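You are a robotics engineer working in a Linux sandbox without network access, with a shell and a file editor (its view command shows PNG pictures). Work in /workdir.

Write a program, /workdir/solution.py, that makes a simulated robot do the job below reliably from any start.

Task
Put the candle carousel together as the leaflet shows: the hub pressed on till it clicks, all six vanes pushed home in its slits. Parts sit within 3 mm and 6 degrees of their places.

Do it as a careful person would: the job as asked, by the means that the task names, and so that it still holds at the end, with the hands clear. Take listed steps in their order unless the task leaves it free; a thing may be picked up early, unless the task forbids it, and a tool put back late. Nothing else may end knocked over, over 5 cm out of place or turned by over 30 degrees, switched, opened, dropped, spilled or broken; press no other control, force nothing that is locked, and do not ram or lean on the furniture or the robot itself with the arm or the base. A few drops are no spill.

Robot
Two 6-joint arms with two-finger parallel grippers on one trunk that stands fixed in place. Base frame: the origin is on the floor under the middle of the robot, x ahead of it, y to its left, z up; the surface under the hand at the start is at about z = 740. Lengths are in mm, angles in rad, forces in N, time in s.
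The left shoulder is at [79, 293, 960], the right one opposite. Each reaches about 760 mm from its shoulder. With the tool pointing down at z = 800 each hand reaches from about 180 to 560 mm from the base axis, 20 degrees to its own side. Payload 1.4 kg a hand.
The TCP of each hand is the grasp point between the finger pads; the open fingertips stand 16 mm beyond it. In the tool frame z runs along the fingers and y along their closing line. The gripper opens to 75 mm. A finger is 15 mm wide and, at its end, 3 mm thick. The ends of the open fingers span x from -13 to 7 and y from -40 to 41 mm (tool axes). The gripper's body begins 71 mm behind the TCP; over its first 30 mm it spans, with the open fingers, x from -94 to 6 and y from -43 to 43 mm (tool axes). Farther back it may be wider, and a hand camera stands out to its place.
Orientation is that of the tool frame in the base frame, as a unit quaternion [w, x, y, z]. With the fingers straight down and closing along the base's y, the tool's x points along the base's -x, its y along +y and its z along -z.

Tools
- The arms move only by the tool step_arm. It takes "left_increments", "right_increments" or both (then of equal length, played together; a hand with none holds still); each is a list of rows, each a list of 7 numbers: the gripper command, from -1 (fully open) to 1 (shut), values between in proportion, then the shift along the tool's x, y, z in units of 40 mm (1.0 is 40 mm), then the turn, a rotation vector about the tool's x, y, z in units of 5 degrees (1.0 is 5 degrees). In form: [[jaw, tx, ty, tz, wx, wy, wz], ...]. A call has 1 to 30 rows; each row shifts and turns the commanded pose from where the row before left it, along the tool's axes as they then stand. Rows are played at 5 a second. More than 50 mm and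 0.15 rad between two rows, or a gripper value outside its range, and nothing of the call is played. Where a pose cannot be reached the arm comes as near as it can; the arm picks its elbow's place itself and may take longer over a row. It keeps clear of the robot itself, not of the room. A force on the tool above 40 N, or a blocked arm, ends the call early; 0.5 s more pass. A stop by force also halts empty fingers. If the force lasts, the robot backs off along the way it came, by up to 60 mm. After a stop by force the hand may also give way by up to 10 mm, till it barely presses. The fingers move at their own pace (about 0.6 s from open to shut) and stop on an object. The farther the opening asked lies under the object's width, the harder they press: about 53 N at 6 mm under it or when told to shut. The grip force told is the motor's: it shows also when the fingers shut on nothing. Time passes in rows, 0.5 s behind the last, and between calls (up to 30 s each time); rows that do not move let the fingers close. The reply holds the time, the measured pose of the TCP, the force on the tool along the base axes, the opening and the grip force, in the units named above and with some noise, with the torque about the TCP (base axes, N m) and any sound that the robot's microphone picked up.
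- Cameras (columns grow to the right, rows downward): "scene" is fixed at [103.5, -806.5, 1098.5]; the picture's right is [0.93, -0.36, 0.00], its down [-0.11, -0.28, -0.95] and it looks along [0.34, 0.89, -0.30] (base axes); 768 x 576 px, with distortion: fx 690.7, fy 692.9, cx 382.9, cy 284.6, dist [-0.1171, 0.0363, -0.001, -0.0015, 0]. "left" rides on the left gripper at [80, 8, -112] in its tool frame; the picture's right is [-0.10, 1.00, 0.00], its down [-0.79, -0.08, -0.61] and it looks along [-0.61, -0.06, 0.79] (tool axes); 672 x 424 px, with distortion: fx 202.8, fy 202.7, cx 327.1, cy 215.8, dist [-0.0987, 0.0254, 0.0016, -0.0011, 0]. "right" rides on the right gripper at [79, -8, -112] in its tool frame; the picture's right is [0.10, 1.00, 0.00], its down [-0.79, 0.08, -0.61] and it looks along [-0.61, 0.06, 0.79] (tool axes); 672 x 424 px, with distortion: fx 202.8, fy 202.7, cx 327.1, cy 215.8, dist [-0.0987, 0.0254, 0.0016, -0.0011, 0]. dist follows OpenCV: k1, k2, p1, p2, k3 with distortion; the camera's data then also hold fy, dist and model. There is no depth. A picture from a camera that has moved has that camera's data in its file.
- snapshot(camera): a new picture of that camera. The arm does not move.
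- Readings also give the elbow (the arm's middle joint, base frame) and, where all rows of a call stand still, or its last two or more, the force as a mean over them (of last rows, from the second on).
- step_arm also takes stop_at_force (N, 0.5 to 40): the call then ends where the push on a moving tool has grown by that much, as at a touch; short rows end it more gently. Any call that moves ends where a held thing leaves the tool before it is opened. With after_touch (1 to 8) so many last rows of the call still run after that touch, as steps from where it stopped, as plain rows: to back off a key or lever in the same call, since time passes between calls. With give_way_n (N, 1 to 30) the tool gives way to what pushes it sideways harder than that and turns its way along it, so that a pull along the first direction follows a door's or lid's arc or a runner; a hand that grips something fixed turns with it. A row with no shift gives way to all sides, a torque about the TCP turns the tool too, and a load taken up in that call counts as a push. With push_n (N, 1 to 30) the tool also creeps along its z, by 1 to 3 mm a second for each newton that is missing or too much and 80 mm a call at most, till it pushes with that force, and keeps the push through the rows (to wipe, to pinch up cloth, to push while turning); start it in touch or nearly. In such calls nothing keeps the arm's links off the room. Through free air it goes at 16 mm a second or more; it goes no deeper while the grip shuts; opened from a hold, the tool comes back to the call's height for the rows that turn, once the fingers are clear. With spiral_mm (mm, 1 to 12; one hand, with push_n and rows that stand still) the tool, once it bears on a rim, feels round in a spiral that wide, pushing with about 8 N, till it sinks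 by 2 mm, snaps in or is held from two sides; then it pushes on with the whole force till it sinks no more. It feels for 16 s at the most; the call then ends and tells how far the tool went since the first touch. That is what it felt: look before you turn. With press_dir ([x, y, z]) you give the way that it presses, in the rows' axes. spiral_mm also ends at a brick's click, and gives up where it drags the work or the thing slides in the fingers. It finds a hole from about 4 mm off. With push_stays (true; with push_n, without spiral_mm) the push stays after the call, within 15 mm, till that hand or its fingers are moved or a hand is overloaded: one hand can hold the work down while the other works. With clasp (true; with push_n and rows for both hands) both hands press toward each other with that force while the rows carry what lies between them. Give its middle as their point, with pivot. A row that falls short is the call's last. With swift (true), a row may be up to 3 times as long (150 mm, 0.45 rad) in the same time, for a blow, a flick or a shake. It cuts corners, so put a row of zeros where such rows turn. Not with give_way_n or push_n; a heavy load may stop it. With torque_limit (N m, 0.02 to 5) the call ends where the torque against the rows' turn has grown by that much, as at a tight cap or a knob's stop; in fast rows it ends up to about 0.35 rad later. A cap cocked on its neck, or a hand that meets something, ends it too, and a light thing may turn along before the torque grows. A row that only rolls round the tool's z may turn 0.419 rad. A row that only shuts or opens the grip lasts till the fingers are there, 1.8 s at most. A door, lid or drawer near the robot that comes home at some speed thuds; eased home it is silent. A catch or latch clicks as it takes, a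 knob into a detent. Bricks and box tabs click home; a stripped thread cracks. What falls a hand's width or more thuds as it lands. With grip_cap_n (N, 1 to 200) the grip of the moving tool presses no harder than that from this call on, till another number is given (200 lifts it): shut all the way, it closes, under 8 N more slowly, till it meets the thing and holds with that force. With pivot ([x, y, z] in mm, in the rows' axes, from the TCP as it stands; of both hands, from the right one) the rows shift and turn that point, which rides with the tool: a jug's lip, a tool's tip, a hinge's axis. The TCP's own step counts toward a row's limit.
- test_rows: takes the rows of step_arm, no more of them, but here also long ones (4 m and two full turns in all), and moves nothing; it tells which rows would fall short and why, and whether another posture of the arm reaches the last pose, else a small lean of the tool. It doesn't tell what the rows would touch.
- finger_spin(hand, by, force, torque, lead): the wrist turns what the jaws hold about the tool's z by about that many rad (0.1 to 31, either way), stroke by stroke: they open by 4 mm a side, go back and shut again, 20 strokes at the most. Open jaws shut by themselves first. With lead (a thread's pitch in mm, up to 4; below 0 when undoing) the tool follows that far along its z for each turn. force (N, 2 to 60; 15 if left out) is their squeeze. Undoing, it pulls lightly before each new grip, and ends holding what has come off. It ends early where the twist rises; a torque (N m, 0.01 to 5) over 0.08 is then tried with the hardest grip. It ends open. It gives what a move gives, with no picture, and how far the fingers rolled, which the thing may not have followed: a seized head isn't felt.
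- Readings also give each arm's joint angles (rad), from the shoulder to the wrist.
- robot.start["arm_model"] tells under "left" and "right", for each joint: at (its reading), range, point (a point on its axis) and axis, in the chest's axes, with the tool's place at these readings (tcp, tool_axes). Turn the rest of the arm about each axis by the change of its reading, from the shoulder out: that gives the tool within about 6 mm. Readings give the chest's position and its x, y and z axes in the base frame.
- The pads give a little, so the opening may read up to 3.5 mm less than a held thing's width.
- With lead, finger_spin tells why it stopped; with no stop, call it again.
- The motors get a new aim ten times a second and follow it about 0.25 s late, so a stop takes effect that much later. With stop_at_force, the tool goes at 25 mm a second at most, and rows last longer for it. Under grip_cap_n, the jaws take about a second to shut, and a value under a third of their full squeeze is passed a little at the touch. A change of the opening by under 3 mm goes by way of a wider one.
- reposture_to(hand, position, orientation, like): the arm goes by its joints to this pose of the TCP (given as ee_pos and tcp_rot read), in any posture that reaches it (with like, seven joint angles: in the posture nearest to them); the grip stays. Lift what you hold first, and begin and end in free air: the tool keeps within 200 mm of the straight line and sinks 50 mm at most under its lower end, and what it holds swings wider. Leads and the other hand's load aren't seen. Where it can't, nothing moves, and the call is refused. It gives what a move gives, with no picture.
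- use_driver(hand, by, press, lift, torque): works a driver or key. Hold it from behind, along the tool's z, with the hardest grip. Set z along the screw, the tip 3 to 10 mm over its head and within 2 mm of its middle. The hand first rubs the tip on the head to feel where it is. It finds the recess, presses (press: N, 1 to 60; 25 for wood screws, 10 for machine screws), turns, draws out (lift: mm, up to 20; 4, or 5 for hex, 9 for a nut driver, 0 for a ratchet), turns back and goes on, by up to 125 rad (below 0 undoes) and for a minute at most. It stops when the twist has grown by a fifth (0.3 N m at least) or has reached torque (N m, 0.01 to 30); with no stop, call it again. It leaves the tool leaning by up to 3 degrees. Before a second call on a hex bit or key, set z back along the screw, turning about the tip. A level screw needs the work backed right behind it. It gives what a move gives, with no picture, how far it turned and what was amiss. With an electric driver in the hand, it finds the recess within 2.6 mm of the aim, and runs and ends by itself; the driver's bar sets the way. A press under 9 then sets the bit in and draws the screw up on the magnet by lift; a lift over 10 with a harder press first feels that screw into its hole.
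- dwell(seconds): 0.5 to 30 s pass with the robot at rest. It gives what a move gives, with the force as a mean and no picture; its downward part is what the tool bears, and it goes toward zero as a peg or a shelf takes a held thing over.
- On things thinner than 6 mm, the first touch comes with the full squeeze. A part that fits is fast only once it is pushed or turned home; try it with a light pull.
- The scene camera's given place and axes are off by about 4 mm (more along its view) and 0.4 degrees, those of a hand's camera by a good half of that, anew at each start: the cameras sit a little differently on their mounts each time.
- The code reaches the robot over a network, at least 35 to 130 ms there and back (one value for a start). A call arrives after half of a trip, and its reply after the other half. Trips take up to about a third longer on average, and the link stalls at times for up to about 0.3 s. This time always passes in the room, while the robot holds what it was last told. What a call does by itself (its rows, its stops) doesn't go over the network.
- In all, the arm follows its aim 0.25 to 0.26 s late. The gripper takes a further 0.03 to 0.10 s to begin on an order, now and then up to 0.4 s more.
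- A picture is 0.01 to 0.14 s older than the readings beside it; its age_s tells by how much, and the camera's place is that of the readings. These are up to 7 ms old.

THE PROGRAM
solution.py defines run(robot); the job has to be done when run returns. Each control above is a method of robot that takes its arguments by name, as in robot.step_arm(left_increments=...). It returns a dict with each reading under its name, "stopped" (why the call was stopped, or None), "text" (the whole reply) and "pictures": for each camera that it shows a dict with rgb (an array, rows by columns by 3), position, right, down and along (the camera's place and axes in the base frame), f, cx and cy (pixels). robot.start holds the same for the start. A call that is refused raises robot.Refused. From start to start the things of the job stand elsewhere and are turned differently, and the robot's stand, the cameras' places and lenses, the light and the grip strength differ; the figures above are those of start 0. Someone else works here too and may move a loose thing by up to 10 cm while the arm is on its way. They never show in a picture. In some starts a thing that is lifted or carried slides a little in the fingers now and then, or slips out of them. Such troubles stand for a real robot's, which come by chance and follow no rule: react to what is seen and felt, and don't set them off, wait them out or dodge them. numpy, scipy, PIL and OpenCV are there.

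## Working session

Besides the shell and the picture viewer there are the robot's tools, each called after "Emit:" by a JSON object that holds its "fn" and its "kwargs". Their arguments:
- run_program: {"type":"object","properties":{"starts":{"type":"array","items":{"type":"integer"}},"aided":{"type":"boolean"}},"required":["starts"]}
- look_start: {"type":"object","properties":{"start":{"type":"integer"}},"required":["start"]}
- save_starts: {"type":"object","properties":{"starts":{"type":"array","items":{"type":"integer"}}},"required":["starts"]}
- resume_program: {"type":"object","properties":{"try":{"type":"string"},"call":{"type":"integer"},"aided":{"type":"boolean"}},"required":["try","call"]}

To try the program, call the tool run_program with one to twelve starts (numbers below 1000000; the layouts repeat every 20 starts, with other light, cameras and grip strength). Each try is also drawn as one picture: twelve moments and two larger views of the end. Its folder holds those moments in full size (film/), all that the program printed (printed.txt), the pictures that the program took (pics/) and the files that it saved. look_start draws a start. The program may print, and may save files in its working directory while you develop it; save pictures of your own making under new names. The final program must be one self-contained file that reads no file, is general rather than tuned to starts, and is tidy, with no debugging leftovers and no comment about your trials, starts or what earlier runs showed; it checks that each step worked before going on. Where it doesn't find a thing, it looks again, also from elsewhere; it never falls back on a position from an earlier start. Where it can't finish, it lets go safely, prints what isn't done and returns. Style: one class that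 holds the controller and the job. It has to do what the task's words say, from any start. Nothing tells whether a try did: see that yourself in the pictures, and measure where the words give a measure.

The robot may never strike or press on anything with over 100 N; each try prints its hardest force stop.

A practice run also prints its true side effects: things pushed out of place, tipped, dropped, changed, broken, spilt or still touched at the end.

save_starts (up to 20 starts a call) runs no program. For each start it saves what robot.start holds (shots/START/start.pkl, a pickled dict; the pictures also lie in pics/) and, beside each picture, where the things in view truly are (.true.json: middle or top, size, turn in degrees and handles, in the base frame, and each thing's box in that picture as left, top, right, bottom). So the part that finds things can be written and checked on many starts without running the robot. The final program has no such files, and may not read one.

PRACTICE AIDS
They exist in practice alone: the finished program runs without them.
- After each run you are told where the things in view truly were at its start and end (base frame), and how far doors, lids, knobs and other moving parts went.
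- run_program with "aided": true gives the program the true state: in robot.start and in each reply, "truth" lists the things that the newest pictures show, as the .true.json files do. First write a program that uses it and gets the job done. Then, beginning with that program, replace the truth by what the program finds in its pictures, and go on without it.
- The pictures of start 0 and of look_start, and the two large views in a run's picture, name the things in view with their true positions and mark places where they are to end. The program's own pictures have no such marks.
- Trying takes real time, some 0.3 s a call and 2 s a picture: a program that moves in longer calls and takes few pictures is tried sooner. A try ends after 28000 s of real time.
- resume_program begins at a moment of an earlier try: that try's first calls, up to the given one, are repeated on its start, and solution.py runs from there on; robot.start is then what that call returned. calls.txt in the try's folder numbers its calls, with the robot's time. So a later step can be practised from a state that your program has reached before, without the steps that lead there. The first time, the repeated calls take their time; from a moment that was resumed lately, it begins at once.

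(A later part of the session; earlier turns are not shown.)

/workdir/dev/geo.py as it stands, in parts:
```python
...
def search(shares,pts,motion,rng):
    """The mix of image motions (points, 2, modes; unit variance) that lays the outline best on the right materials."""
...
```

Emit:
{"fn": "run_program", "kwargs": {"starts": [170,171,172,173,174,175,176,177,178,179,180,181], "aided": true}}

```text
start 170: the program ran to its end; ended at 1428 s after 1011 calls; force stops 0; side effects: none; picture: runs/023_start170/film.png
truly, at the start (base frame, mm): carousel base middle [464.0, 46.0, 758.0], turned -80.0 degrees; tree spindle middle [517.0, 333.0, 834.0], turned -106.0 degrees; carousel arch middle [583.0, 273.0, 824.0], turned -106.0 degrees; finial middle [395.0, 269.0, 773.0], turned -106.0 degrees; small candle middle [426.0, 379.0, 780.0], turned -106.0 degrees; small candle middle [410.0, 325.0, 780.0], turned -106.0 degrees; carousel vane middle [306.0, -152.0, 762.0], turned -104.0 degrees; carousel vane middle [275.0, -256.0, 762.0], turned -107.0 degrees; carousel vane middle [367.0, -169.0, 762.0], turned -106.0 degrees; carousel vane middle [340.0, -274.0, 762.0], turned -103.0 degrees; carousel vane middle [427.0, -186.0, 762.0], turned -108.0 degrees; carousel vane middle [400.0, -291.0, 762.0], turned -105.0 degrees; slotted hub middle [478.0, 250.0, 774.0], turned -106.0 degrees; vane rest middle [351.0, -223.0, 750.0], turned -106.0 degrees; carousel parts block middle [491.0, 299.0, 751.0], turned -106.0 degrees; candle carousel leaflet middle [706.0, -81.0, 873.0], turned -90.0 degrees
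truly, at the end (base frame, mm): carousel base middle [464.0, 46.0, 758.0], turned -80.0 degrees; tree spindle middle [468.0, 46.0, 835.0], turned -40.0 degrees; carousel arch middle [467.0, 46.0, 824.0], turned -80.0 degrees; finial middle [472.0, 47.0, 946.0], turned -7.0 degrees; small candle middle [401.0, 34.0, 794.0], turned -140.0 degrees; small candle middle [527.0, 57.0, 794.0], turned 170.0 degrees; carousel vane middle [513.0, 14.0, 920.0], turned -37.0 degrees; carousel vane middle [422.0, 29.0, 923.0], turned -160.0 degrees; carousel vane middle [521.0, 65.0, 918.0], turned 20.0 degrees; carousel vane middle [431.0, 81.0, 922.0], turned 141.0 degrees; carousel vane middle [465.0, -6.0, 923.0], turned -95.0 degrees; carousel vane middle [480.0, 99.0, 920.0], turned 82.0 degrees; slotted hub middle [472.0, 47.0, 923.0], turned -101.0 degrees; vane rest middle [354.0, -223.0, 750.0], turned -106.0 degrees; carousel parts block middle [491.0, 299.0, 751.0], turned -106.0 degrees
Looking again: the right hand cannot reach that far.
Not done: spindle.
calls 1011 sim 1428.5 real 1934

start 171: the program ran to its end; ended at 2259 s after 941 calls; force stops 0; side effects: none; picture: runs/023_start171/film.png
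truly, at the start (base frame, mm): carousel base middle [384.0, 45.0, 758.0], turned -92.0 degrees; tree spindle middle [454.0, 332.0, 834.0], turned -124.0 degrees; carousel arch middle [498.0, 255.0, 824.0], turned -124.0 degrees; finial middle [318.0, 309.0, 773.0], turned -124.0 degrees; small candle middle [382.0, 405.0, 780.0], turned -124.0 degrees; small candle middle [350.0, 357.0, 780.0], turned -124.0 degrees; carousel vane middle [326.0, -173.0, 762.0], turned -103.0 degrees; carousel vane middle [295.0, -277.0, 762.0], turned -106.0 degrees; carousel vane middle [386.0, -189.0, 762.0], turned -105.0 degrees; carousel vane middle [360.0, -294.0, 762.0], turned -102.0 degrees; carousel vane middle [446.0, -205.0, 762.0], turned -107.0 degrees; carousel vane middle [420.0, -310.0, 762.0], turned -104.0 degrees; slotted hub middle [392.0, 266.0, 774.0], turned -124.0 degrees; carousel parts block middle [419.0, 308.0, 751.0], turned -124.0 degrees; vane rest middle [371.0, -244.0, 750.0], turned -105.0 degrees
truly, at the end (base frame, mm): carousel base middle [384.0, 45.0, 758.0], turned -92.0 degrees; tree spindle middle [389.0, 45.0, 849.0], turned 172.0 degrees; carousel arch middle [390.0, 45.0, 824.0], turned 88.0 degrees; finial middle [318.0, 308.0, 773.0], turned -126.0 degrees; small candle middle [320.0, 47.0, 794.0], turned -153.0 degrees; small candle middle [448.0, 43.0, 794.0], turned 74.0 degrees; carousel vane middle [368.0, 3.0, 937.0], turned -131.0 degrees; carousel vane middle [435.0, 85.0, 928.0], turned 51.0 degrees; carousel vane middle [348.0, 53.0, 940.0], turned 169.0 degrees; carousel vane middle [454.0, 35.0, 924.0], turned -11.0 degrees; carousel vane middle [384.0, 94.0, 936.0], turned 109.0 degrees; carousel vane middle [419.0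, -6.0, 929.0], turned -72.0 degrees; slotted hub middle [402.0, 44.0, 936.0], turned -128.0 degrees; vane rest middle [373.0, -244.0, 750.0], turned -105.0 degrees; carousel parts block middle [419.0, 308.0, 751.0], turned -124.0 degrees
Looking again: the hub is not where it was.
Looking again: the spindle is not where it was.
Looking again: the hub is not where it was.
Looking again: the hub is not where it was.
Looking again: the spindle is not where it was.
Looking again: the hub is not where it was.
Looking again: the hub is not where it was.
Looking again: the hub is not where it was.
Looking again: the hub is not where it was.
Looking again: the hub is not where it was.
Looking again: the hub is not where it was.
Looking again: the hub is not where it was.
Looking again: the hub is not where it was.
Not done: spindle, hub, levelling, finial.
calls 941 sim 2258.9 real 3151

start 172: the program ran to its end; ended at 1478 s after 1035 calls; force stops 0; side effects: none; picture: runs/023_start172/film.png
truly, at the start (base frame, mm): carousel base middle [435.0, 67.0, 758.0], turned -94.0 degrees; tree spindle middle [423.0, 350.0, 834.0], turned -116.0 degrees; carousel arch middle [477.0, 278.0, 824.0], turned -116.0 degrees; finial middle [292.0, 309.0, 773.0], turned -116.0 degrees; small candle middle [343.0, 412.0, 780.0], turned -116.0 degrees; small candle middle [317.0, 361.0, 780.0], turned -116.0 degrees; carousel vane middle [353.0, -216.0, 762.0], turned -59.0 degrees; carousel vane middle [404.0, -311.0, 762.0], turned -62.0 degrees; carousel vane middle [408.0, -186.0, 762.0], turned -61.0 degrees; carousel vane middle [462.0, -279.0, 762.0], turned -58.0 degrees; carousel vane middle [463.0, -155.0, 762.0], turned -63.0 degrees;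 carousel vane middle [517.0, -248.0, 762.0], turned -60.0 degrees; slotted hub middle [370.0, 276.0, 774.0], turned -116.0 degrees; vane rest middle [436.0, -235.0, 750.0], turned -61.0 degrees; carousel parts block middle [392.0, 321.0, 751.0], turned -116.0 degrees
truly, at the end (base frame, mm): carousel base middle [436.0, 67.0, 758.0], turned -93.0 degrees; tree spindle middle [439.0, 67.0, 835.0], turned -51.0 degrees; carousel arch middle [439.0, 67.0, 824.0], turned 87.0 degrees; finial middle [445.0, 66.0, 946.0], turned 8.0 degrees; small candle middle [372.0, 71.0, 794.0], turned 147.0 degrees; small candle middle [500.0, 63.0, 794.0], turned 77.0 degrees; carousel vane middle [495.0, 76.0, 918.0], turned 11.0 degrees; carousel vane middle [391.0, 56.0, 923.0], turned -168.0 degrees; carousel vane middle [477.0, 26.0, 918.0], turned -49.0 degrees; carousel vane middle [409.0, 107.0, 922.0], turned 130.0 degrees; carousel vane middle [428.0, 16.0, 923.0], turned -105.0 degrees; carousel vane middle [461.0, 116.0, 920.0], turned 72.0 degrees; slotted hub middle [443.0, 66.0, 923.0], turned 9.0 degrees; carousel parts block middle [392.0, 321.0, 751.0], turned -116.0 degrees; vane rest middle [436.0, -235.0, 750.0], turned -61.0 degrees
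Not done: spindle.
calls 1035 sim 1478.0 real 2019

start 173: the program ran to its end; ended at 1113 s after 835 calls; force stops 0; side effects: none; picture: runs/023_start173/film.png
truly, at the start (base frame, mm): carousel base middle [432.0, 20.0, 758.0], turned -77.0 degrees; tree spindle middle [502.0, 273.0, 834.0], turned -92.0 degrees; carousel arch middle [581.0, 231.0, 824.0], turned -92.0 degrees; finial middle [399.0, 182.0, 773.0], turned -92.0 degrees; small candle middle [403.0, 296.0, 780.0], turned -92.0 degrees; small candle middle [401.0, 239.0, 780.0], turned -92.0 degrees; carousel vane middle [475.0, -169.0, 762.0], turned -123.0 degrees; carousel vane middle [412.0, -257.0, 762.0], turned -126.0 degrees; carousel vane middle [527.0, -205.0, 762.0], turned -125.0 degrees; carousel vane middle [467.0, -295.0, 762.0], turned -122.0 degrees; carousel vane middle [578.0, -241.0, 762.0], turned -127.0 degrees; carousel vane middle [519.0, -331.0, 762.0], turned -124.0 degrees; slotted hub middle [484.0, 184.0, 774.0], turned -92.0 degrees; vane rest middle [495.0, -252.0, 750.0], turned -125.0 degrees; carousel parts block middle [486.0, 234.0, 751.0], turned -92.0 degrees
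truly, at the end (base frame, mm): carousel base middle [432.0, 21.0, 758.0], turned -78.0 degrees; tree spindle middle [432.0, 21.0, 835.0], turned -106.0 degrees; carousel arch middle [432.0, 21.0, 824.0], turned -78.0 degrees; finial middle [433.0, 21.0, 946.0], turned -122.0 degrees; small candle middle [370.0, 7.0, 794.0], turned -108.0 degrees; small candle middle [495.0, 34.0, 794.0], turned 157.0 degrees; carousel vane middle [418.0, -31.0, 921.0], turned -104.0 degrees; carousel vane middle [446.0, 72.0, 920.0], turned 76.0 degrees; carousel vane middle [381.0, 8.0, 921.0], turned -164.0 degrees; carousel vane middle [484.0, 34.0, 920.0], turned 14.0 degrees; carousel vane middle [395.0, 59.0, 920.0], turned 134.0 degrees; carousel vane middle [469.0, -17.0, 920.0], turned -45.0 degrees; slotted hub middle [432.0, 21.0, 923.0], turned -106.0 degrees; vane rest middle [496.0, -252.0, 750.0], turned -125.0 degrees; carousel parts block middle [486.0, 234.0, 751.0], turned -92.0 degrees
The carousel is together.
calls 835 sim 1113.2 real 1664

start 174: the program ran to its end; ended at 1261 s after 889 calls; force stops 0; side effects: none; picture: runs/023_start174/film.png
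truly, at the start (base frame, mm): carousel base middle [435.0, 61.0, 758.0], turned -88.0 degrees; tree spindle middle [471.0, 337.0, 834.0], turned -111.0 degrees; carousel arch middle [532.0, 271.0, 824.0], turned -111.0 degrees; finial middle [344.0, 284.0, 773.0], turned -111.0 degrees; small candle middle [384.0, 391.0, 780.0], turned -111.0 degrees; small candle middle [364.0, 338.0, 780.0], turned -111.0 degrees; carousel vane middle [436.0, -133.0, 762.0], turned -78.0 degrees; carousel vane middle [454.0, -240.0, 762.0], turned -81.0 degrees; carousel vane middle [498.0, -122.0, 762.0], turned -80.0 degrees; carousel vane middle [519.0, -227.0, 762.0], turned -77.0 degrees; carousel vane middle [559.0, -110.0, 762.0], turned -82.0 degrees; carousel vane middle [581.0, -216.0, 762.0], turned -79.0 degrees; slotted hub middle [425.0, 258.0, 774.0], turned -111.0 degrees; carousel parts block middle [443.0, 305.0, 751.0], turned -111.0 degrees; vane rest middle [508.0, -177.0, 750.0], turned -80.0 degrees
truly, at the end (base frame, mm): carousel base middle [435.0, 61.0, 758.0], turned -88.0 degrees; tree spindle middle [438.0, 60.0, 835.0], turned -105.0 degrees; carousel arch middle [438.0, 61.0, 824.0], turned 92.0 degrees; finial middle [444.0, 61.0, 946.0], turned -92.0 degrees; small candle middle [371.0, 59.0, 794.0], turned -119.0 degrees; small candle middle [498.0, 62.0, 794.0], turned 102.0 degrees; carousel vane middle [480.0, 23.0, 919.0], turned -43.0 degrees; carousel vane middle [406.0, 99.0, 922.0], turned 134.0 degrees; carousel vane middle [430.0, 9.0, 922.0], turned -102.0 degrees; carousel vane middle [456.0, 112.0, 920.0], turned 76.0 degrees; carousel vane middle [391.0, 47.0, 923.0], turned -164.0 degrees; carousel vane middle [494.0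, 74.0, 918.0], turned 15.0 degrees; slotted hub middle [443.0, 60.0, 923.0], turned -166.0 degrees; carousel parts block middle [443.0, 305.0, 751.0], turned -111.0 degrees; vane rest middle [508.0, -177.0, 750.0], turned -80.0 degrees
Not done: spindle.
calls 889 sim 1261.5 real 1767

start 175: the program ran to its end; ended at 1358 s after 950 calls; force stops 0; side effects: none; picture: runs/023_start175/film.png
truly, at the start (base frame, mm): carousel base middle [428.0, 36.0, 758.0], turned -102.0 degrees; tree spindle middle [447.0, 294.0, 834.0], turned -98.0 degrees; carousel arch middle [521.0, 244.0, 824.0], turned -98.0 degrees; finial middle [336.0, 213.0, 773.0], turned -98.0 degrees; small candle middle [351.0, 327.0, 780.0], turned -98.0 degrees; small candle middle [343.0, 271.0, 780.0], turned -98.0 degrees; carousel vane middle [341.0, -150.0, 762.0], turned -107.0 degrees; carousel vane middle [303.0, -251.0, 762.0], turned -110.0 degrees; carousel vane middle [400.0, -170.0, 762.0], turned -109.0 degrees; carousel vane middle [366.0, -273.0, 762.0], turned -106.0 degrees; carousel vane middle [459.0, -191.0, 762.0], turned -111.0 degrees; carousel vane middle [425.0, -294.0, 762.0], turned -108.0 degrees; slotted hub middle [421.0, 207.0, 774.0], turned -98.0 degrees; carousel parts block middle [427.0, 256.0, 751.0], turned -98.0 degrees; vane rest middle [381.0, -224.0, 750.0], turned -109.0 degrees
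truly, at the end (base frame, mm): carousel base middle [428.0, 36.0, 758.0], turned -102.0 degrees; tree spindle middle [428.0, 36.0, 835.0], turned 132.0 degrees; carousel arch middle [428.0, 36.0, 824.0], turned -102.0 degrees; finial middle [336.0, 213.0, 773.0], turned -98.0 degrees; small candle middle [366.0, 48.0, 794.0], turned -96.0 degrees; small candle middle [491.0, 23.0, 794.0], turned -152.0 degrees; carousel vane middle [393.0, 78.0, 919.0], turned 129.0 degrees; carousel vane middle [464.0, -3.0, 921.0], turned -48.0 degrees; carousel vane middle [446.0, 87.0, 919.0], turned 69.0 degrees; carousel vane middle [467.0, 67.0, 768.0], turned -8.0 degrees; carousel vane middle [481.0, 46.0, 919.0], turned 9.0 degrees; carousel vane middle [373.0, 27.0, 918.0], turned -171.0 degrees; slotted hub middle [428.0, 37.0, 923.0], turned 132.0 degrees; vane rest middle [384.0, -224.0, 750.0], turned -109.0 degrees; carousel parts block middle [427.0, 257.0, 751.0], turned -97.0 degrees
Looking again: the vane 5 is not where it was.
Looking again: the vane 5 is not where it was.
Looking again: there is no way to take the vane 5 to its place.
Looking again: there is no way to take the vane 5 to its place.
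Looking again: there is no way to take the vane 5 to its place.
Looking again: there is no way to take the vane 5 to its place.
Not done: vane 3, vane 5, vane 6, levelling, finial.
calls 950 sim 1357.7 real 1912

start 176: the program ran to its end; ended at 1397 s after 948 calls; force stops 0; side effects: none; picture: runs/023_start176/film.png
truly, at the start (base frame, mm): carousel base middle [394.0, 53.0, 758.0], turned -80.0 degrees; tree spindle middle [516.0, 322.0, 834.0], turned -101.0 degrees; carousel arch middle [587.0, 268.0, 824.0], turned -101.0 degrees; finial middle [400.0, 248.0, 773.0], turned -101.0 degrees; small candle middle [422.0, 361.0, 780.0], turned -101.0 degrees; small candle middle [411.0, 305.0, 780.0], turned -101.0 degrees; carousel vane middle [321.0, -211.0, 762.0], turned -79.0 degrees; carousel vane middle [336.0, -318.0, 762.0], turned -82.0 degrees; carousel vane middle [383.0, -202.0, 762.0], turned -81.0 degrees; carousel vane middle [402.0, -308.0, 762.0], turned -78.0 degrees; carousel vane middle [445.0, -192.0, 762.0], turned -83.0 degrees; carousel vane middle [464.0, -299.0, 762.0], turned -80.0 degrees; slotted hub middle [484.0, 237.0, 774.0], turned -101.0 degrees; vane rest middle [392.0, -257.0, 750.0], turned -81.0 degrees; carousel parts block middle [494.0, 286.0, 751.0], turned -101.0 degrees
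truly, at the end (base frame, mm): carousel base middle [394.0, 53.0, 758.0], turned -80.0 degrees; tree spindle middle [398.0, 54.0, 835.0], turned -165.0 degrees; carousel arch middle [397.0, 54.0, 824.0], turned -80.0 degrees; finial middle [403.0, 55.0, 946.0], turned -106.0 degrees; small candle middle [332.0, 42.0, 794.0], turned -145.0 degrees; small candle middle [458.0, 65.0, 794.0], turned 149.0 degrees; carousel vane middle [391.0, 2.0, 923.0], turned -100.0 degrees; carousel vane middle [414.0, 106.0, 920.0], turned 78.0 degrees; carousel vane middle [351.0, 40.0, 924.0], turned -163.0 degrees; carousel vane middle [453.0, 68.0, 918.0], turned 16.0 degrees; carousel vane middle [365.0, 92.0, 922.0], turned 136.0 degrees; carousel vane middle [440.0, 18.0, 919.0], turned -43.0 degrees; slotted hub middle [402.0, 55.0, 923.0], turned -166.0 degrees; vane rest middle [392.0, -257.0, 750.0], turned -81.0 degrees; carousel parts block middle [494.0, 286.0, 751.0], turned -101.0 degrees
Looking again: the left hand cannot reach its place.
Looking again: the left hand cannot reach its place.
Not done: spindle, levelling.
calls 948 sim 1396.6 real 1901

start 177: the program ran to its end; ended at 1577 s after 1083 calls; force stops 0; side effects: none; picture: runs/023_start177/film.png
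truly, at the start (base frame, mm): carousel base middle [430.0, 8.0, 758.0], turned -90.0 degrees; tree spindle middle [497.0, 301.0, 834.0], turned -73.0 degrees; carousel arch middle [585.0, 286.0, 824.0], turned -73.0 degrees; finial middle [428.0, 181.0, 773.0], turned -73.0 degrees; small candle middle [395.0, 291.0, 780.0], turned -73.0 degrees; small candle middle [412.0, 237.0, 780.0], turned -73.0 degrees; carousel vane middle [455.0, -184.0, 762.0], turned -81.0 degrees; carousel vane middle [466.0, -291.0, 762.0], turned -84.0 degrees; carousel vane middle [517.0, -176.0, 762.0], turned -83.0 degrees; carousel vane middle [532.0, -283.0, 762.0], turned -80.0 degrees; carousel vane middle [579.0, -168.0, 762.0], turned -85.0 degrees; carousel vane middle [594.0, -275.0, 762.0], turned -82.0 degrees; slotted hub middle [508.0, 211.0, 774.0], turned -73.0 degrees; carousel parts block middle [494.0, 259.0, 751.0], turned -73.0 degrees; vane rest middle [524.0, -232.0, 750.0], turned -83.0 degrees
truly, at the end (base frame, mm): carousel base middle [430.0, 8.0, 758.0], turned -90.0 degrees; tree spindle middle [434.0, 8.0, 835.0], turned -45.0 degrees; carousel arch middle [433.0, 8.0, 824.0], turned -90.0 degrees; finial middle [439.0, 8.0, 946.0], turned -30.0 degrees; small candle middle [366.0, 7.0, 794.0], turned -81.0 degrees; small candle middle [494.0, 8.0, 794.0], turned -155.0 degrees; carousel vane middle [477.0, -28.0, 920.0], turned -40.0 degrees; carousel vane middle [400.0, 45.0, 921.0], turned 136.0 degrees; carousel vane middle [427.0, -44.0, 922.0], turned -100.0 degrees; carousel vane middle [450.0, 59.0, 920.0], turned 78.0 degrees; carousel vane middle [386.0, -7.0, 922.0], turned -164.0 degrees; carousel vane middle [489.0, 21.0, 917.0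], turned 14.0 degrees; slotted hub middle [438.0, 8.0, 923.0], turned -45.0 degrees; carousel parts block middle [494.0, 259.0, 751.0], turned -73.0 degrees; vane rest middle [526.0, -232.0, 750.0], turned -83.0 degrees
Looking again: the left hand cannot reach its place.
Not done: spindle, levelling.
calls 1083 sim 1577.0 real 2126

start 178: the program ran to its end; ended at 1201 s after 848 calls; force stops 0; side effects: none; picture: runs/023_start178/film.png
truly, at the start (base frame, mm): carousel base middle [471.0, 61.0, 758.0], turned -97.0 degrees; tree spindle middle [502.0, 315.0, 834.0], turned -92.0 degrees; carousel arch middle [581.0, 272.0, 824.0], turned -92.0 degrees; finial middle [399.0, 223.0, 773.0], turned -92.0 degrees; small candle middle [403.0, 338.0, 780.0], turned -92.0 degrees; small candle middle [401.0, 281.0, 780.0], turned -92.0 degrees; carousel vane middle [353.0, -177.0, 762.0], turned -81.0 degrees; carousel vane middle [364.0, -285.0, 762.0], turned -84.0 degrees; carousel vane middle [415.0, -170.0, 762.0], turned -83.0 degrees; carousel vane middle [431.0, -277.0, 762.0], turned -80.0 degrees; carousel vane middle [477.0, -162.0, 762.0], turned -85.0 degrees; carousel vane middle [493.0, -269.0, 762.0], turned -82.0 degrees; slotted hub middle [484.0, 225.0, 774.0], turned -92.0 degrees; vane rest middle [422.0, -226.0, 750.0], turned -83.0 degrees; carousel parts block middle [486.0, 275.0, 751.0], turned -92.0 degrees
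truly, at the end (base frame, mm): carousel base middle [472.0, 61.0, 758.0], turned -97.0 degrees; tree spindle middle [472.0, 61.0, 835.0], turned -107.0 degrees; carousel arch middle [472.0, 61.0, 824.0], turned -97.0 degrees; finial middle [472.0, 60.0, 946.0], turned -108.0 degrees; small candle middle [408.0, 69.0, 794.0], turned -88.0 degrees; small candle middle [535.0, 53.0, 794.0], turned 173.0 degrees; carousel vane middle [459.0, 9.0, 921.0], turned -104.0 degrees; carousel vane middle [485.0, 112.0, 922.0], turned 78.0 degrees; carousel vane middle [421.0, 47.0, 921.0], turned -164.0 degrees; carousel vane middle [524.0, 73.0, 919.0], turned 14.0 degrees; carousel vane middle [435.0, 98.0, 921.0], turned 135.0 degrees; carousel vane middle [510.0, 23.0, 920.0], turned -44.0 degrees; slotted hub middle [472.0, 60.0, 923.0], turned -106.0 degrees; vane rest middle [422.0, -226.0, 750.0], turned -83.0 degrees; carousel parts block middle [486.0, 275.0, 751.0], turned -92.0 degrees
The carousel is together.
calls 848 sim 1201.2 real 1663

start 179: the program ran to its end; ended at 1014 s after 738 calls; force stops 0; side effects: none; picture: runs/023_start179/film.png
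truly, at the start (base frame, mm): carousel base middle [446.0, 19.0, 758.0], turned -81.0 degrees; tree spindle middle [414.0, 322.0, 834.0], turned -124.0 degrees; carousel arch middle [458.0, 245.0, 824.0], turned -124.0 degrees; finial middle [278.0, 299.0, 773.0], turned -124.0 degrees; small candle middle [342.0, 395.0, 780.0], turned -124.0 degrees; small candle middle [310.0, 347.0, 780.0], turned -124.0 degrees; carousel vane middle [361.0, -227.0, 762.0], turned -67.0 degrees; carousel vane middle [399.0, -329.0, 762.0], turned -70.0 degrees; carousel vane middle [420.0, -205.0, 762.0], turned -69.0 degrees; carousel vane middle [461.0, -304.0, 762.0], turned -66.0 degrees; carousel vane middle [478.0, -182.0, 762.0], turned -71.0 degrees; carousel vane middle [519.0, -282.0, 762.0], turned -68.0 degrees; slotted hub middle [351.0, 256.0, 774.0], turned -124.0 degrees; carousel parts block middle [379.0, 298.0, 751.0], turned -124.0 degrees; vane rest middle [440.0, -257.0, 750.0], turned -69.0 degrees; candle carousel leaflet middle [709.0, 23.0, 873.0], turned -97.0 degrees
truly, at the end (base frame, mm): carousel base middle [446.0, 19.0, 758.0], turned -81.0 degrees; tree spindle middle [446.0, 19.0, 835.0], turned -167.0 degrees; carousel arch middle [446.0, 19.0, 824.0], turned 99.0 degrees; finial middle [446.0, 18.0, 946.0], turned -90.0 degrees; small candle middle [383.0, 8.0, 794.0], turned 145.0 degrees; small candle middle [509.0, 29.0, 794.0], turned 79.0 degrees; carousel vane middle [433.0, -33.0, 921.0], turned -103.0 degrees; carousel vane middle [460.0, 69.0, 921.0], turned 76.0 degrees; carousel vane middle [394.0, 4.0, 921.0], turned -164.0 degrees; carousel vane middle [498.0, 30.0, 920.0], turned 13.0 degrees; carousel vane middle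 [410.0, 57.0, 920.0], turned 134.0 degrees; carousel vane middle [483.0, -20.0, 920.0], turned -46.0 degrees; slotted hub middle [447.0, 18.0, 923.0], turned -167.0 degrees; carousel parts block middle [379.0, 298.0, 751.0], turned -124.0 degrees; vane rest middle [440.0, -257.0, 750.0], turned -69.0 degrees
The carousel is together.
calls 738 sim 1014.3 real 1590

start 180: the program ran to its end; ended at 1341 s after 881 calls; force stops 0; side effects: none; picture: runs/023_start180/film.png
truly, at the start (base frame, mm): carousel base middle [414.0, 26.0, 758.0], turned -96.0 degrees; tree spindle middle [408.0, 312.0, 834.0], turned -98.0 degrees; carousel arch middle [482.0, 261.0, 824.0], turned -98.0 degrees; finial middle [296.0, 232.0, 773.0], turned -98.0 degrees; small candle middle [312.0, 346.0, 780.0], turned -98.0 degrees; small candle middle [304.0, 289.0, 780.0], turned -98.0 degrees; carousel vane middle [355.0, -182.0, 762.0], turned -99.0 degrees; carousel vane middle [332.0, -288.0, 762.0], turned -102.0 degrees; carousel vane middle [417.0, -194.0, 762.0], turned -101.0 degrees; carousel vane middle [398.0, -301.0, 762.0], turned -98.0 degrees; carousel vane middle [478.0, -206.0, 762.0], turned -103.0 degrees; carousel vane middle [460.0, -313.0, 762.0], turned -100.0 degrees; slotted hub middle [381.0, 225.0, 774.0], turned -98.0 degrees; vane rest middle [406.0, -250.0, 750.0], turned -101.0 degrees; carousel parts block middle [388.0, 274.0, 751.0], turned -98.0 degrees; candle carousel leaflet middle [724.0, -43.0, 873.0], turned -98.0 degrees
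truly, at the end (base frame, mm): carousel base middle [414.0, 26.0, 758.0], turned -96.0 degrees; tree spindle middle [415.0, 26.0, 835.0], turned -106.0 degrees; carousel arch middle [414.0, 26.0, 824.0], turned 84.0 degrees; finial middle [415.0, 26.0, 946.0], turned -76.0 degrees; small candle middle [351.0, 32.0, 794.0], turned 149.0 degrees; small candle middle [478.0, 18.0, 794.0], turned -146.0 degrees; carousel vane middle [404.0, -26.0, 922.0], turned -100.0 degrees; carousel vane middle [428.0, 77.0, 921.0], turned 77.0 degrees; carousel vane middle [364.0, 12.0, 920.0], turned -165.0 degrees; carousel vane middle [466.0, 39.0, 920.0], turned 16.0 degrees; carousel vane middle [378.0, 63.0, 920.0], turned 135.0 degrees; carousel vane middle [453.0, -11.0, 921.0], turned -43.0 degrees; slotted hub middle [415.0, 26.0, 923.0], turned -105.0 degrees; carousel parts block middle [388.0, 274.0, 751.0], turned -98.0 degrees; vane rest middle [406.0, -250.0, 750.0], turned -101.0 degrees
Looking again: the hub is not where it was.
The carousel is together.
calls 881 sim 1341.3 real 1905

start 181: the program ran to its end; ended at 1319 s after 899 calls; force stops 0; side effects: none; picture: runs/023_start181/film.png
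truly, at the start (base frame, mm): carousel base middle [466.0, 33.0, 758.0], turned -108.0 degrees; tree spindle middle [393.0, 345.0, 834.0], turned -77.0 degrees; carousel arch middle [480.0, 324.0, 824.0], turned -77.0 degrees; finial middle [317.0, 231.0, 773.0], turned -77.0 degrees; small candle middle [291.0, 343.0, 780.0], turned -77.0 degrees; small candle middle [304.0, 287.0, 780.0], turned -77.0 degrees; carousel vane middle [385.0, -170.0, 762.0], turned -111.0 degrees; carousel vane middle [341.0, -269.0, 762.0], turned -114.0 degrees; carousel vane middle [442.0, -194.0, 762.0], turned -113.0 degrees; carousel vane middle [403.0, -294.0, 762.0], turned -110.0 degrees; carousel vane middle [500.0, -218.0, 762.0], turned -115.0 degrees; carousel vane middle [461.0, -318.0, 762.0], turned -112.0 degrees; slotted hub middle [398.0, 254.0, 774.0], turned -77.0 degrees; vane rest middle [421.0, -246.0, 750.0], turned -113.0 degrees; carousel parts block middle [387.0, 303.0, 751.0], turned -77.0 degrees
truly, at the end (base frame, mm): carousel base middle [466.0, 33.0, 758.0], turned -108.0 degrees; tree spindle middle [470.0, 31.0, 835.0], turned -53.0 degrees; carousel arch middle [469.0, 31.0, 824.0], turned -108.0 degrees; finial middle [475.0, 29.0, 946.0], turned -9.0 degrees; small candle middle [405.0, 52.0, 794.0], turned 168.0 degrees; small candle middle [527.0, 13.0, 794.0], turned -112.0 degrees; carousel vane middle [507.0, -12.0, 919.0], turned -50.0 degrees; carousel vane middle [442.0, 72.0, 923.0], turned 128.0 degrees; carousel vane middle [455.0, -20.0, 921.0], turned -110.0 degrees; carousel vane middle [493.0, 79.0, 921.0], turned 70.0 degrees; carousel vane middle [422.0, 22.0, 924.0], turned -171.0 degrees; carousel vane middle [527.0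, 36.0, 918.0], turned 8.0 degrees; slotted hub middle [474.0, 29.0, 923.0], turned 7.0 degrees; carousel parts block middle [387.0, 303.0, 751.0], turned -77.0 degrees; vane rest middle [423.0, -246.0, 750.0], turned -112.0 degrees
Not done: spindle.
calls 899 sim 1318.9 real 1897
```

```bash
cd /workdir; cat > dev/ops.py <<'E'
import glob,re,sys,numpy as np
for d in sorted(glob.glob('runs/'+sys.argv[1])):
    cur=None; out=''; base=None
    for l in open(d+'/log.txt'):
        if '=====' in l: cur=l.split('=====')[1].split()
        if 'TROUBLE' in l: out+=' !'+l.split('TROUBLE')[1].strip()[4:22]
        m=re.search(r'hub\[ *(\d+) +(-?\d+) +(\d+)\](-?\d+)/(\d+)',l)
        if not m: continue
        p=np.array(m.groups(),int); v=''.join(x for x in re.findall(r' ([+-]\d+)/\d+/\d+',l.split('|')[0])[-6:])
        tag=l.split(']',1)[1].split()[0]
        if base is None: base=p.copy(); out+=f' {p[:2]}'
        if tag in ('after','t1','released'):
            out+=f"{chr(10)+'   ' if cur[0] in ('turn',) else ''} {cur[0][:2]}({p[0]-base[0]:+d},{p[1]-base[1]:+d}{'' if p[2]==923 else ',z%d'%p[2]}|{p[4]})"+(v if cur[0]!='squeeze' else '')
    print(d[-3:],out)
E
python3 dev/ops.py '023_*'
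```

```text
170  !right hand cannot  [463  47] sq(+1,+0|0) sq(+1,-2|0) sq(+1,-2|0)
    tu(+9,+0|3)-2-2-3-3-3-2 le(+9,+0|3)-3+4-3-3+2-3 le(+9,+0|3)-2+5-3-3+2-2 le(+8,+0|3)+1+4-3+5+2-3 le(+8,+0|3)+3+3-3+5+2-2 le(+8,+0|3)+2+2+5+4+1+4 fi(+8,+0|3)+2+2+5+4+1+4 in(+8,+0|3)+2+2+5+4+1+4 sq(+2,-2|0) sq(+2,-2|0)
    tu(+9,+0|3)+6-2+1+1-1-1 le(+9,+0|3)+6-2+1+4-1-1 le(+9,+0|3)+4-2+5+2-2+0 le(+8,+1|3)+3-2+4+2-2+1 le(+8,+0|3)+1+5+3+1+4+0 in(+8,+0|3)+1+5+3+1+4+0
    tu(+8,+0|3)+0+3+2-3+1+6 le(+9,+0|3)+0+3+4-2+0+5 le(+9,+0|3)-1+5+2-3+2+3 le(+9,+1|3)-2+5+1-3+2+2 le(+9,+0|3)+6+4+1+3+2+1 in(+9,+0|3)+6+4+1+3+2+1
171  [384  46] sq(-1,-2|0) sq(-1,-1|0) sq(-1,-2|0)
    tu(+13,-2,z937|7)-2-4-3-1-3+0 !hub is not where i !spindle is not whe !hub is not where i !hub is not where i !spindle is not whe !hub is not where i !hub is not where i !hub is not where i !hub is not where i !hub is not where i !hub is not where i !hub is not where i !hub is not where i pl(+18,-2,z936|9)-3-4-3-1-3-3
172  [436  68] sq(+0,+0|0) sq(+1,+0|0) sq(+0,-1|0)
    tu(+0,-1|0)-2-2-2-2-2+4 le(+0,-1|0)-3-3+0-3-3+4 le(+0,-1|0)-2-2+1-2-2+5 le(+1,+0|0)-2+4+1-2+3+3 le(-1,+0|0)+4+3+1+4+2+2 fi(+1,-1|0)+2+1-1+2+1+1 in(+1,-1|0)+2+1-1+2+1+1
    tu(+8,-2|3)+0-1-1+0+5-2 le(+8,-2|3)-1+4-1+0+6-2 le(+7,-1|3)+4+2-2+2+3-2 le(+7,-1|3)+3+2+4+1+2+3 in(+7,-1|3)+3+2+4+1+2+3 sq(+1,-1|0) sq(+1,-1|0)
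    tu(+9,-2|3)+0-3+0-3-4+0 le(+9,-2|3)+4-3+0+5-3-1 le(+8,-2|3)+2-3+2+3-3+4 le(+7,-2|3)+2+3+1+3+6+2 in(+7,-2|3)+2+3+1+3+6+2
173  [433  21] sq(+0,+0|0) sq(+0,+0|0) sq(+0,-1|0)
    tu(+0,-1|0)-2-2-2-1-2+6 le(+0,-1|0)-2-2+4-1-2+6 le(+0,-1|0)-2+3+2-2+2+5 le(+0,-1|0)+3+2+1+3+1+3 fi(-1,+0|0)+2+1+0+2+0+2 in(-1,+0|0)+2+1+0+2+0+2
174  [435  62] sq(-1,-1|0) sq(+0,-2|0) sq(+0,-2|0)
    tu(+7,-2|3)-2+6-2-2-2-1 le(+8,-1|3)-2+6-2-3+1-1 le(+8,-2|3)-3+5-2-3+2-2 le(+8,-1|3)+3+4-3+5+2-2 le(+7,-2|3)+2+3+5+3+1+4 fi(+7,-1|3)+1+1+3+1-1+1 in(+7,-1|3)+1+1+3+1-1+1 sq(+1,-2|0) sq(+1,-2|0)
    tu(+8,-2|3)+6-2+0+0-1-1 le(+8,-2|3)+5-2-1+4-2-2 le(+7,-1|3)+3-2+4+2-2+1 le(+8,-2|3)+2+4+3+1+2+0 in(+8,-2|3)+2+4+3+1+2+0
175  [428  36] sq(+0,-1|0) sq(+0,+0|0) sq(+0,-1|0)
    tu(+9,-2|3)-3-3-3-2-3-2 le(-8,+1|3)-2-2+9-2-3+2 le(-8,+0|3)-2-3+11-2-3+5 le(-7,+1|3)-1+5+12-2+2+2 le(+0,-1|0)+0+2+11+3+0-1 sq(-1,-1|0)
    tu(+8,-2|3)-3-3+3-2-2-2 le(-7,+1|3)-2+8-2+2-2 le(-7,+0|3)-2+9-2+5-1 le(-7,+0|3)+4+7+3+4-2 !vane 5 is not wher !vane 5 is not wher !e is no way to tak !e is no way to tak !e is no way to tak !e is no way to tak
176  [395  54] sq(+0,-1|0) sq(+0,-1|0) sq(+0,-1|0)
    tu(+7,+0|3)+0-3-3-3-2-3 !left hand cannot r
    tu(+7,+0|3)-2-2-3-2-2-2 !left hand cannot r
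    tu(+7,+1|3)-1-3-3-3-2-3 le(+7,+1|3)+3-2-3+5-1-2 le(+8,+1|3)+2-2+4+4-2+3 le(+8,+1|3)+1+4+2+2+3+2 fi(+8,+0|3)+0+3+1+1+1+0 in(+8,+0|3)+0+3+1+1+1+0 sq(+0,-1|0) sq(+0,-1|0)
    tu(+8,+0|3)+4+1+0-3+0-1 le(+7,+1|3)+6+2+0+4+0-1 le(+7,+0|3)+4+1+4+2-2+2 le(+7,+1|3)+3+6+3+2+4+2 in(+7,+1|3)+3+6+3+2+4+2
177  [430   8] sq(+1,+0|0) sq(-1,+0|0) sq(-1,+0|0)
    tu(+8,+0|3)-3-4-3-2-3-3 !left hand cannot r
    tu(+8,+0|3)-2-3-3-1-3+2 le(+9,+0|3)-2-3+5-1-3+4 le(+8,+0|3)-2+5+3-2+3+2 le(+8,+0|3)+3+3+2+4+2+2 fi(+8,+0|3)+1+1+1+2+1+1 in(+8,+0|3)+1+1+1+2+1+1 sq(+1,-1|0) sq(+1,-1|0)
    tu(+1,-1|0)-1-1-3+1-1-3 le(+0,-1|0)-1-1+2+1-1+5 le(+1,-1|0)-1-1+3+0-1+6 le(+1,+0|0)-3+3+1-1+1+3 le(+1,+0|0)+4+2+1+3+0+3 in(+1,+0|0)+4+2+1+3+0+3
    tu(+8,+0|3)-1-3-3-3-2-2 le(+9,+0|3)-2+3-1-1+4-2 le(+8,+0|3)+5+2-2+1+2-2 le(+8,+0|3)+6+1-1+3+1-2 le(+8,+0|3)+5-1+3+1+1+5 in(+8,+0|3)+5-1+3+1+1+5
178  [472  61] sq(-1,-1|0) sq(-1,+1|0) sq(-1,-1|0)
    tu(+7,-1|3)-2-3-3-2-3+1 le(+0,-1|0)-2-2+1-2-2+5 le(+0,+0|0)-2+5+1-2+2+4 le(+0,-1|0)+2+3+0+3+1+2 fi(+0,+0|0)+1+1-1+1+0+1 in(+0,+0|0)+1+1-1+1+0+1
    tu(+0,+0|0)+1+1-1+1+0+1 le(+0,+0|0)-2-3+2+0+0+4 le(+0,-1|0)-3-2+2+0+0+6 le(+0,-1|0)-3+3+0-1+2+3 le(+0,-1|0)+2+2+0+4+1+2 in(+0,-1|0)+2+2+0+4+1+2
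179  [445  19] sq(+1,-1|0) sq(+1,+0|0) sq(+1,-1|0)
    tu(+1,-1|0)+6-2-2-2-2-2 le(+2,-1|0)+5-2-2+1-2-2 le(+1,-1|0)+4-3+2+1-2+1 le(+1,-1|0)+3+4+1+0+3+1 fi(+2,-1|0)+3+4+1+0+3+1 in(+2,-1|0)+3+4+1+0+3+1
180  !hub is not where i [414  25] sq(-1,+0|0) sq(-1,+0|0) sq(-1,+1|0)
    tu(+9,+0|3)-2-3-3-2-2-2 le(+8,+0|3)-2-3+4-2-3+2 le(+8,+0|3)-2+4+3-2+4+2 le(+8,+0|3)+4+2+1+2+2+1 fi(+8,+0|3)+3+1+0+2+1+0 in(+8,+0|3)+3+1+0+2+1+0 sq(+1,+0|0) sq(+1,+0|0)
    tu(+1,+0|0)+2+1-2+0+0-2 le(+1,+1|0)+2+1+4+1+0+3 le(+1,+1|0)+1+5+2+0+2+2 le(+1,+1|0)+5+2+1+2+0+0 in(+1,+1|0)+5+2+1+2+0+0
181  [466  34] sq(+0,-1|0) sq(+0,-1|0) sq(+0,-2|0)
    tu(+9,-4|3)-3-3-2-3+5-2 le(+8,-4|3)-2+3-1-2+5-2 le(+8,-4|3)+4+2-2+2+3-2 le(+7,-4|3)+2+1+4+0+2+4 fi(+8,-4|3)+0+0+1-2+1+3 in(+8,-4|3)+0+0+1-2+1+3 sq(+1,-2|0) sq(+1,-2|0)
    tu(+7,-4|3)-1-1-1+6-2+0 le(+7,-4|3)+3-2-2+5-2-1 le(+8,-4|3)+2-2+2+4-2+5 le(+8,-5|3)+1+3+1+2+3+3 in(+8,-5|3)+1+3+1+2+3+3
```

```bash
cd /workdir; for s in 176 177; do grep -B4 -m1 "TROUBLE the left" runs/023_start$s/log.txt | cut -c1-170; done; grep -B7 -A3 -m1 "TROUBLE" runs/023_start170/log.txt | cut -c1-190;  grep -B5 -m1 "TROUBLE" runs/023_start180/log.txt | cut -c1-190; for s in 172 173 177 178 179 180; do grep -h -A14 "stances.*'r', '[0-9]', -\?[0-9], (1, [45][05], " runs/023_start$s/log.txt | grep "stances\| l0\| l1" | cut -c1-125 | cut -d'|' -f1 | head -3; done
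```

```text
[679 t933]   before hub[402  54 923]172/3 +0/25/55 -3/27/55 -3/31/53 -3/33/53 -2/33/53 -3/30/53
[679 t933]   stances [('r', '5', 4, (1, 45, 15, -20)), ('l', '2', -176, (1, 45, 15, 12))] 2s
[682 t942]   travel right [469.1  49.1 954.8] head 82 lean 48 leeway 0.60
[683 t942]   look r ar:113/79 ba:36/87 bl:36/83 hu:131/80 sp:41/85 va1:17/75 va2:12/87 va3:28/86 va4:24/84 va5:39/89 va6:123/91  | va5 [-18.  -58.  176.7] true[-0.3  0.3 
[683 t942]   TROUBLE the left hand cannot reach its place
[683 t931]   before hub[438   8 923]-130/3 -3/27/54 -4/30/53 -3/33/52 -2/33/52 -3/30/54 -3/28/54
[683 t931]   stances [('r', '5', 4, (1, 45, 15, -20)), ('l', '2', -176, (1, 45, 15, 12))] 2s
[688 t942]   travel right [505.4  -7.7 955. ] head 82 lean 48 leeway 0.51
[689 t942]   look r ar:77/85 ba:45/86 bl:46/80 hu:128/81 re:65/85 sp:56/76 va1:24/25 va3:35/20 va4:18/15 va5:57/90 va6:118/92 LOST:va1 LOST:va3 LOST:va4 | va5 [-11.  -60.
[689 t942]   TROUBLE the left hand cannot reach its place
[273 t368]   look l ar:55/82 ba:97/86 ca1:16/93 ca2:19/90 hu:111/85 re:118/68 sp:72/92  | va1 [-25.6  48.2 182.6] true[-0.3  1.   0.4] tilt35
[273 t368]   watch vane 1 [ 0.1 -0.2  2.9 -4.2  3.3  0.1] hub [ 0.6 -1. ] ar[464 46 824]-80/0 va[420 12 923]-140/35r55.6 hu[464 46 923]155/0
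[273 t368] ===== finish vane 1 real 501
[276 t371]   push 0.3/1.7 -1.8/1.1 -3.6/1.6 ar[466 47 825]-80/2 va[423 19 924]-145/34r56.3 hu[470 50 923]151/2
[277 t371]   look r ar:144/85 ba:180/87 bl:91/89 ca1:16/93 fi:16/92 hu:74/79 re:48/68 sp:158/90 va1:55/80  | va1 [-19.1  44.  183.3] true[-0.3  1.1  0.7] tilt34
[278 t371]   look l ar:70/85 ba:93/84 ca1:16/93 ca2:19/93 hu:104/87 re:110/63 sp:72/91  | va1 [-19.1  43.8 183.1] true[-0.3  1.2  0.9] tilt34
[278 t371]   watch vane 1 [ 0.2 -0.2  2.6 -1.9  4.2 -0.1] hub [ 2.8 -6.7] ar[466 47 825]-80/2 va[423 19 924]-145/34r56.3 hu[470 50 923]151/2
[278 t371]   TROUBLE the right hand cannot reach that far
[278 t371]   push  ar[466 47 825]-80/2 va[423 19 924]-145/34r56.3 hu[470 50 923]151/2
[280 t376] ===== recover real 514
[280 t376]   RECOVER ba[464 46 758]-80/0 sp[463 45 835]-148/1 ar[463 46 824]-80/1 fi[395 269 773]-106/0 ca[401 34 794]-140/0 ca[527 57 794]170/0 va[415 14 920]-145/35r55.5 va[ 275 -255 762]-
[216 t323]   DONE candle 2 [ 0.  -0.1 -1.1  0.1 -0.4 -0. ] ar[414 26 824]84/0 ca[351 33 794]149/0 ca[478 18 794]-146/0
[216 t323] ===== pick hub real 464
[216 t323]   grasp hub [-0.  -1.3 20.8] 48 lean 15 0s
[219 t334]   travel left [366.3 229.5 830.5] head -9 lean 14 leeway 0.92
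[220 t334]   look l ar:188/89 ba:135/85 bl:165/93 ca1:32/93 fi:29/89 hu:115/9 re:102/77 sp:169/86 LOST:hu | hu [-194.8  -54.6   33.9] true[-90.7   6.5   0.1] tilt0
[220 t334]   TROUBLE the hub is not where it was
[672 t906]   stances [('r', '5', 4, (1, 45, 28, -28)), ('l', '2', -176, (-1, 45, 15, 28))] 2s
[692 t933]    l0 hub[436  67 923]-119/0 -2/30/53 -2/29/53 -2/29/53 -2/29/53 -2/29/53 +4/24/54 
[693 t935]    l1 hub[435  68 923]-112/0 -3/30/53 -3/29/54 +0/26/53 -3/29/53 -3/30/53 +4/23/53
[718 t920]   stances [('r', '5', 4, (1, 45, 15, -20)), ('l', '2', -176, (1, 45, 15, 12))] 2s
[733 t949]    l0 hub[433  20 923]-116/0 -2/30/54 -2/30/53 -2/30/53 -1/30/54 -2/29/54 +6/22/53 
[734 t951]    l1 hub[433  20 923]-112/0 -2/30/53 -2/30/53 +4/26/53 -1/30/54 -2/29/54 +6/22/53
[683 t931]   stances [('r', '5', 4, (1, 45, 15, -20)), ('l', '2', -176, (1, 45, 15, 12))] 2s
[706 t972]   stances [('r', '5', 4, (1, 45, 15, -20)), ('l', '2', -176, (-1, 45, 15, 28))] 2s
[716 t989]    l0 hub[438   8 923]-128/3 -3/26/53 -3/30/54 -3/33/54 -2/33/53 -2/30/53 -1/24/53 
[635 t861]   stances [('r', '5', 4, (1, 50, 40, -52)), ('l', '2', -176, (-1, 45, 15, 20))] 3s
[646 t879]    l0 hub[479  60 923]-119/3 -2/28/53 -3/31/54 -3/34/53 -2/33/53 -3/28/53 +1/22/53 
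[647 t881]    l1 hub[477  60 923]-118/2 -2/31/54 -3/32/53 +2/30/53 -1/32/53 -3/29/53 +5/23/53
[626 t847]   stances [('r', '5', 4, (1, 45, 15, -20)), ('l', '2', -176, (-1, 45, 15, 20))] 2s
[646 t875]    l0 hub[446  18 923]-179/0 +6/23/54 -2/30/54 -2/30/53 -2/30/53 -2/29/53 -2/29/53 
[647 t877]    l1 hub[446  18 923]-172/0 +5/23/54 -2/30/53 -2/30/53 +1/27/54 -2/29/53 -2/29/53
[633 t931]   stances [('r', '5', 4, (1, 45, 15, -20)), ('l', '2', -176, (-1, 45, 15, 20))] 2s
[650 t959]    l0 hub[422  25 923]-126/3 -3/26/53 -3/30/53 -2/33/53 -2/33/53 -2/29/53 -3/27/54 
[651 t961]    l1 hub[422  25 923]-122/3 -2/28/54 -3/31/53 +4/28/53 -2/33/53 -3/29/54 +2/22/54
```

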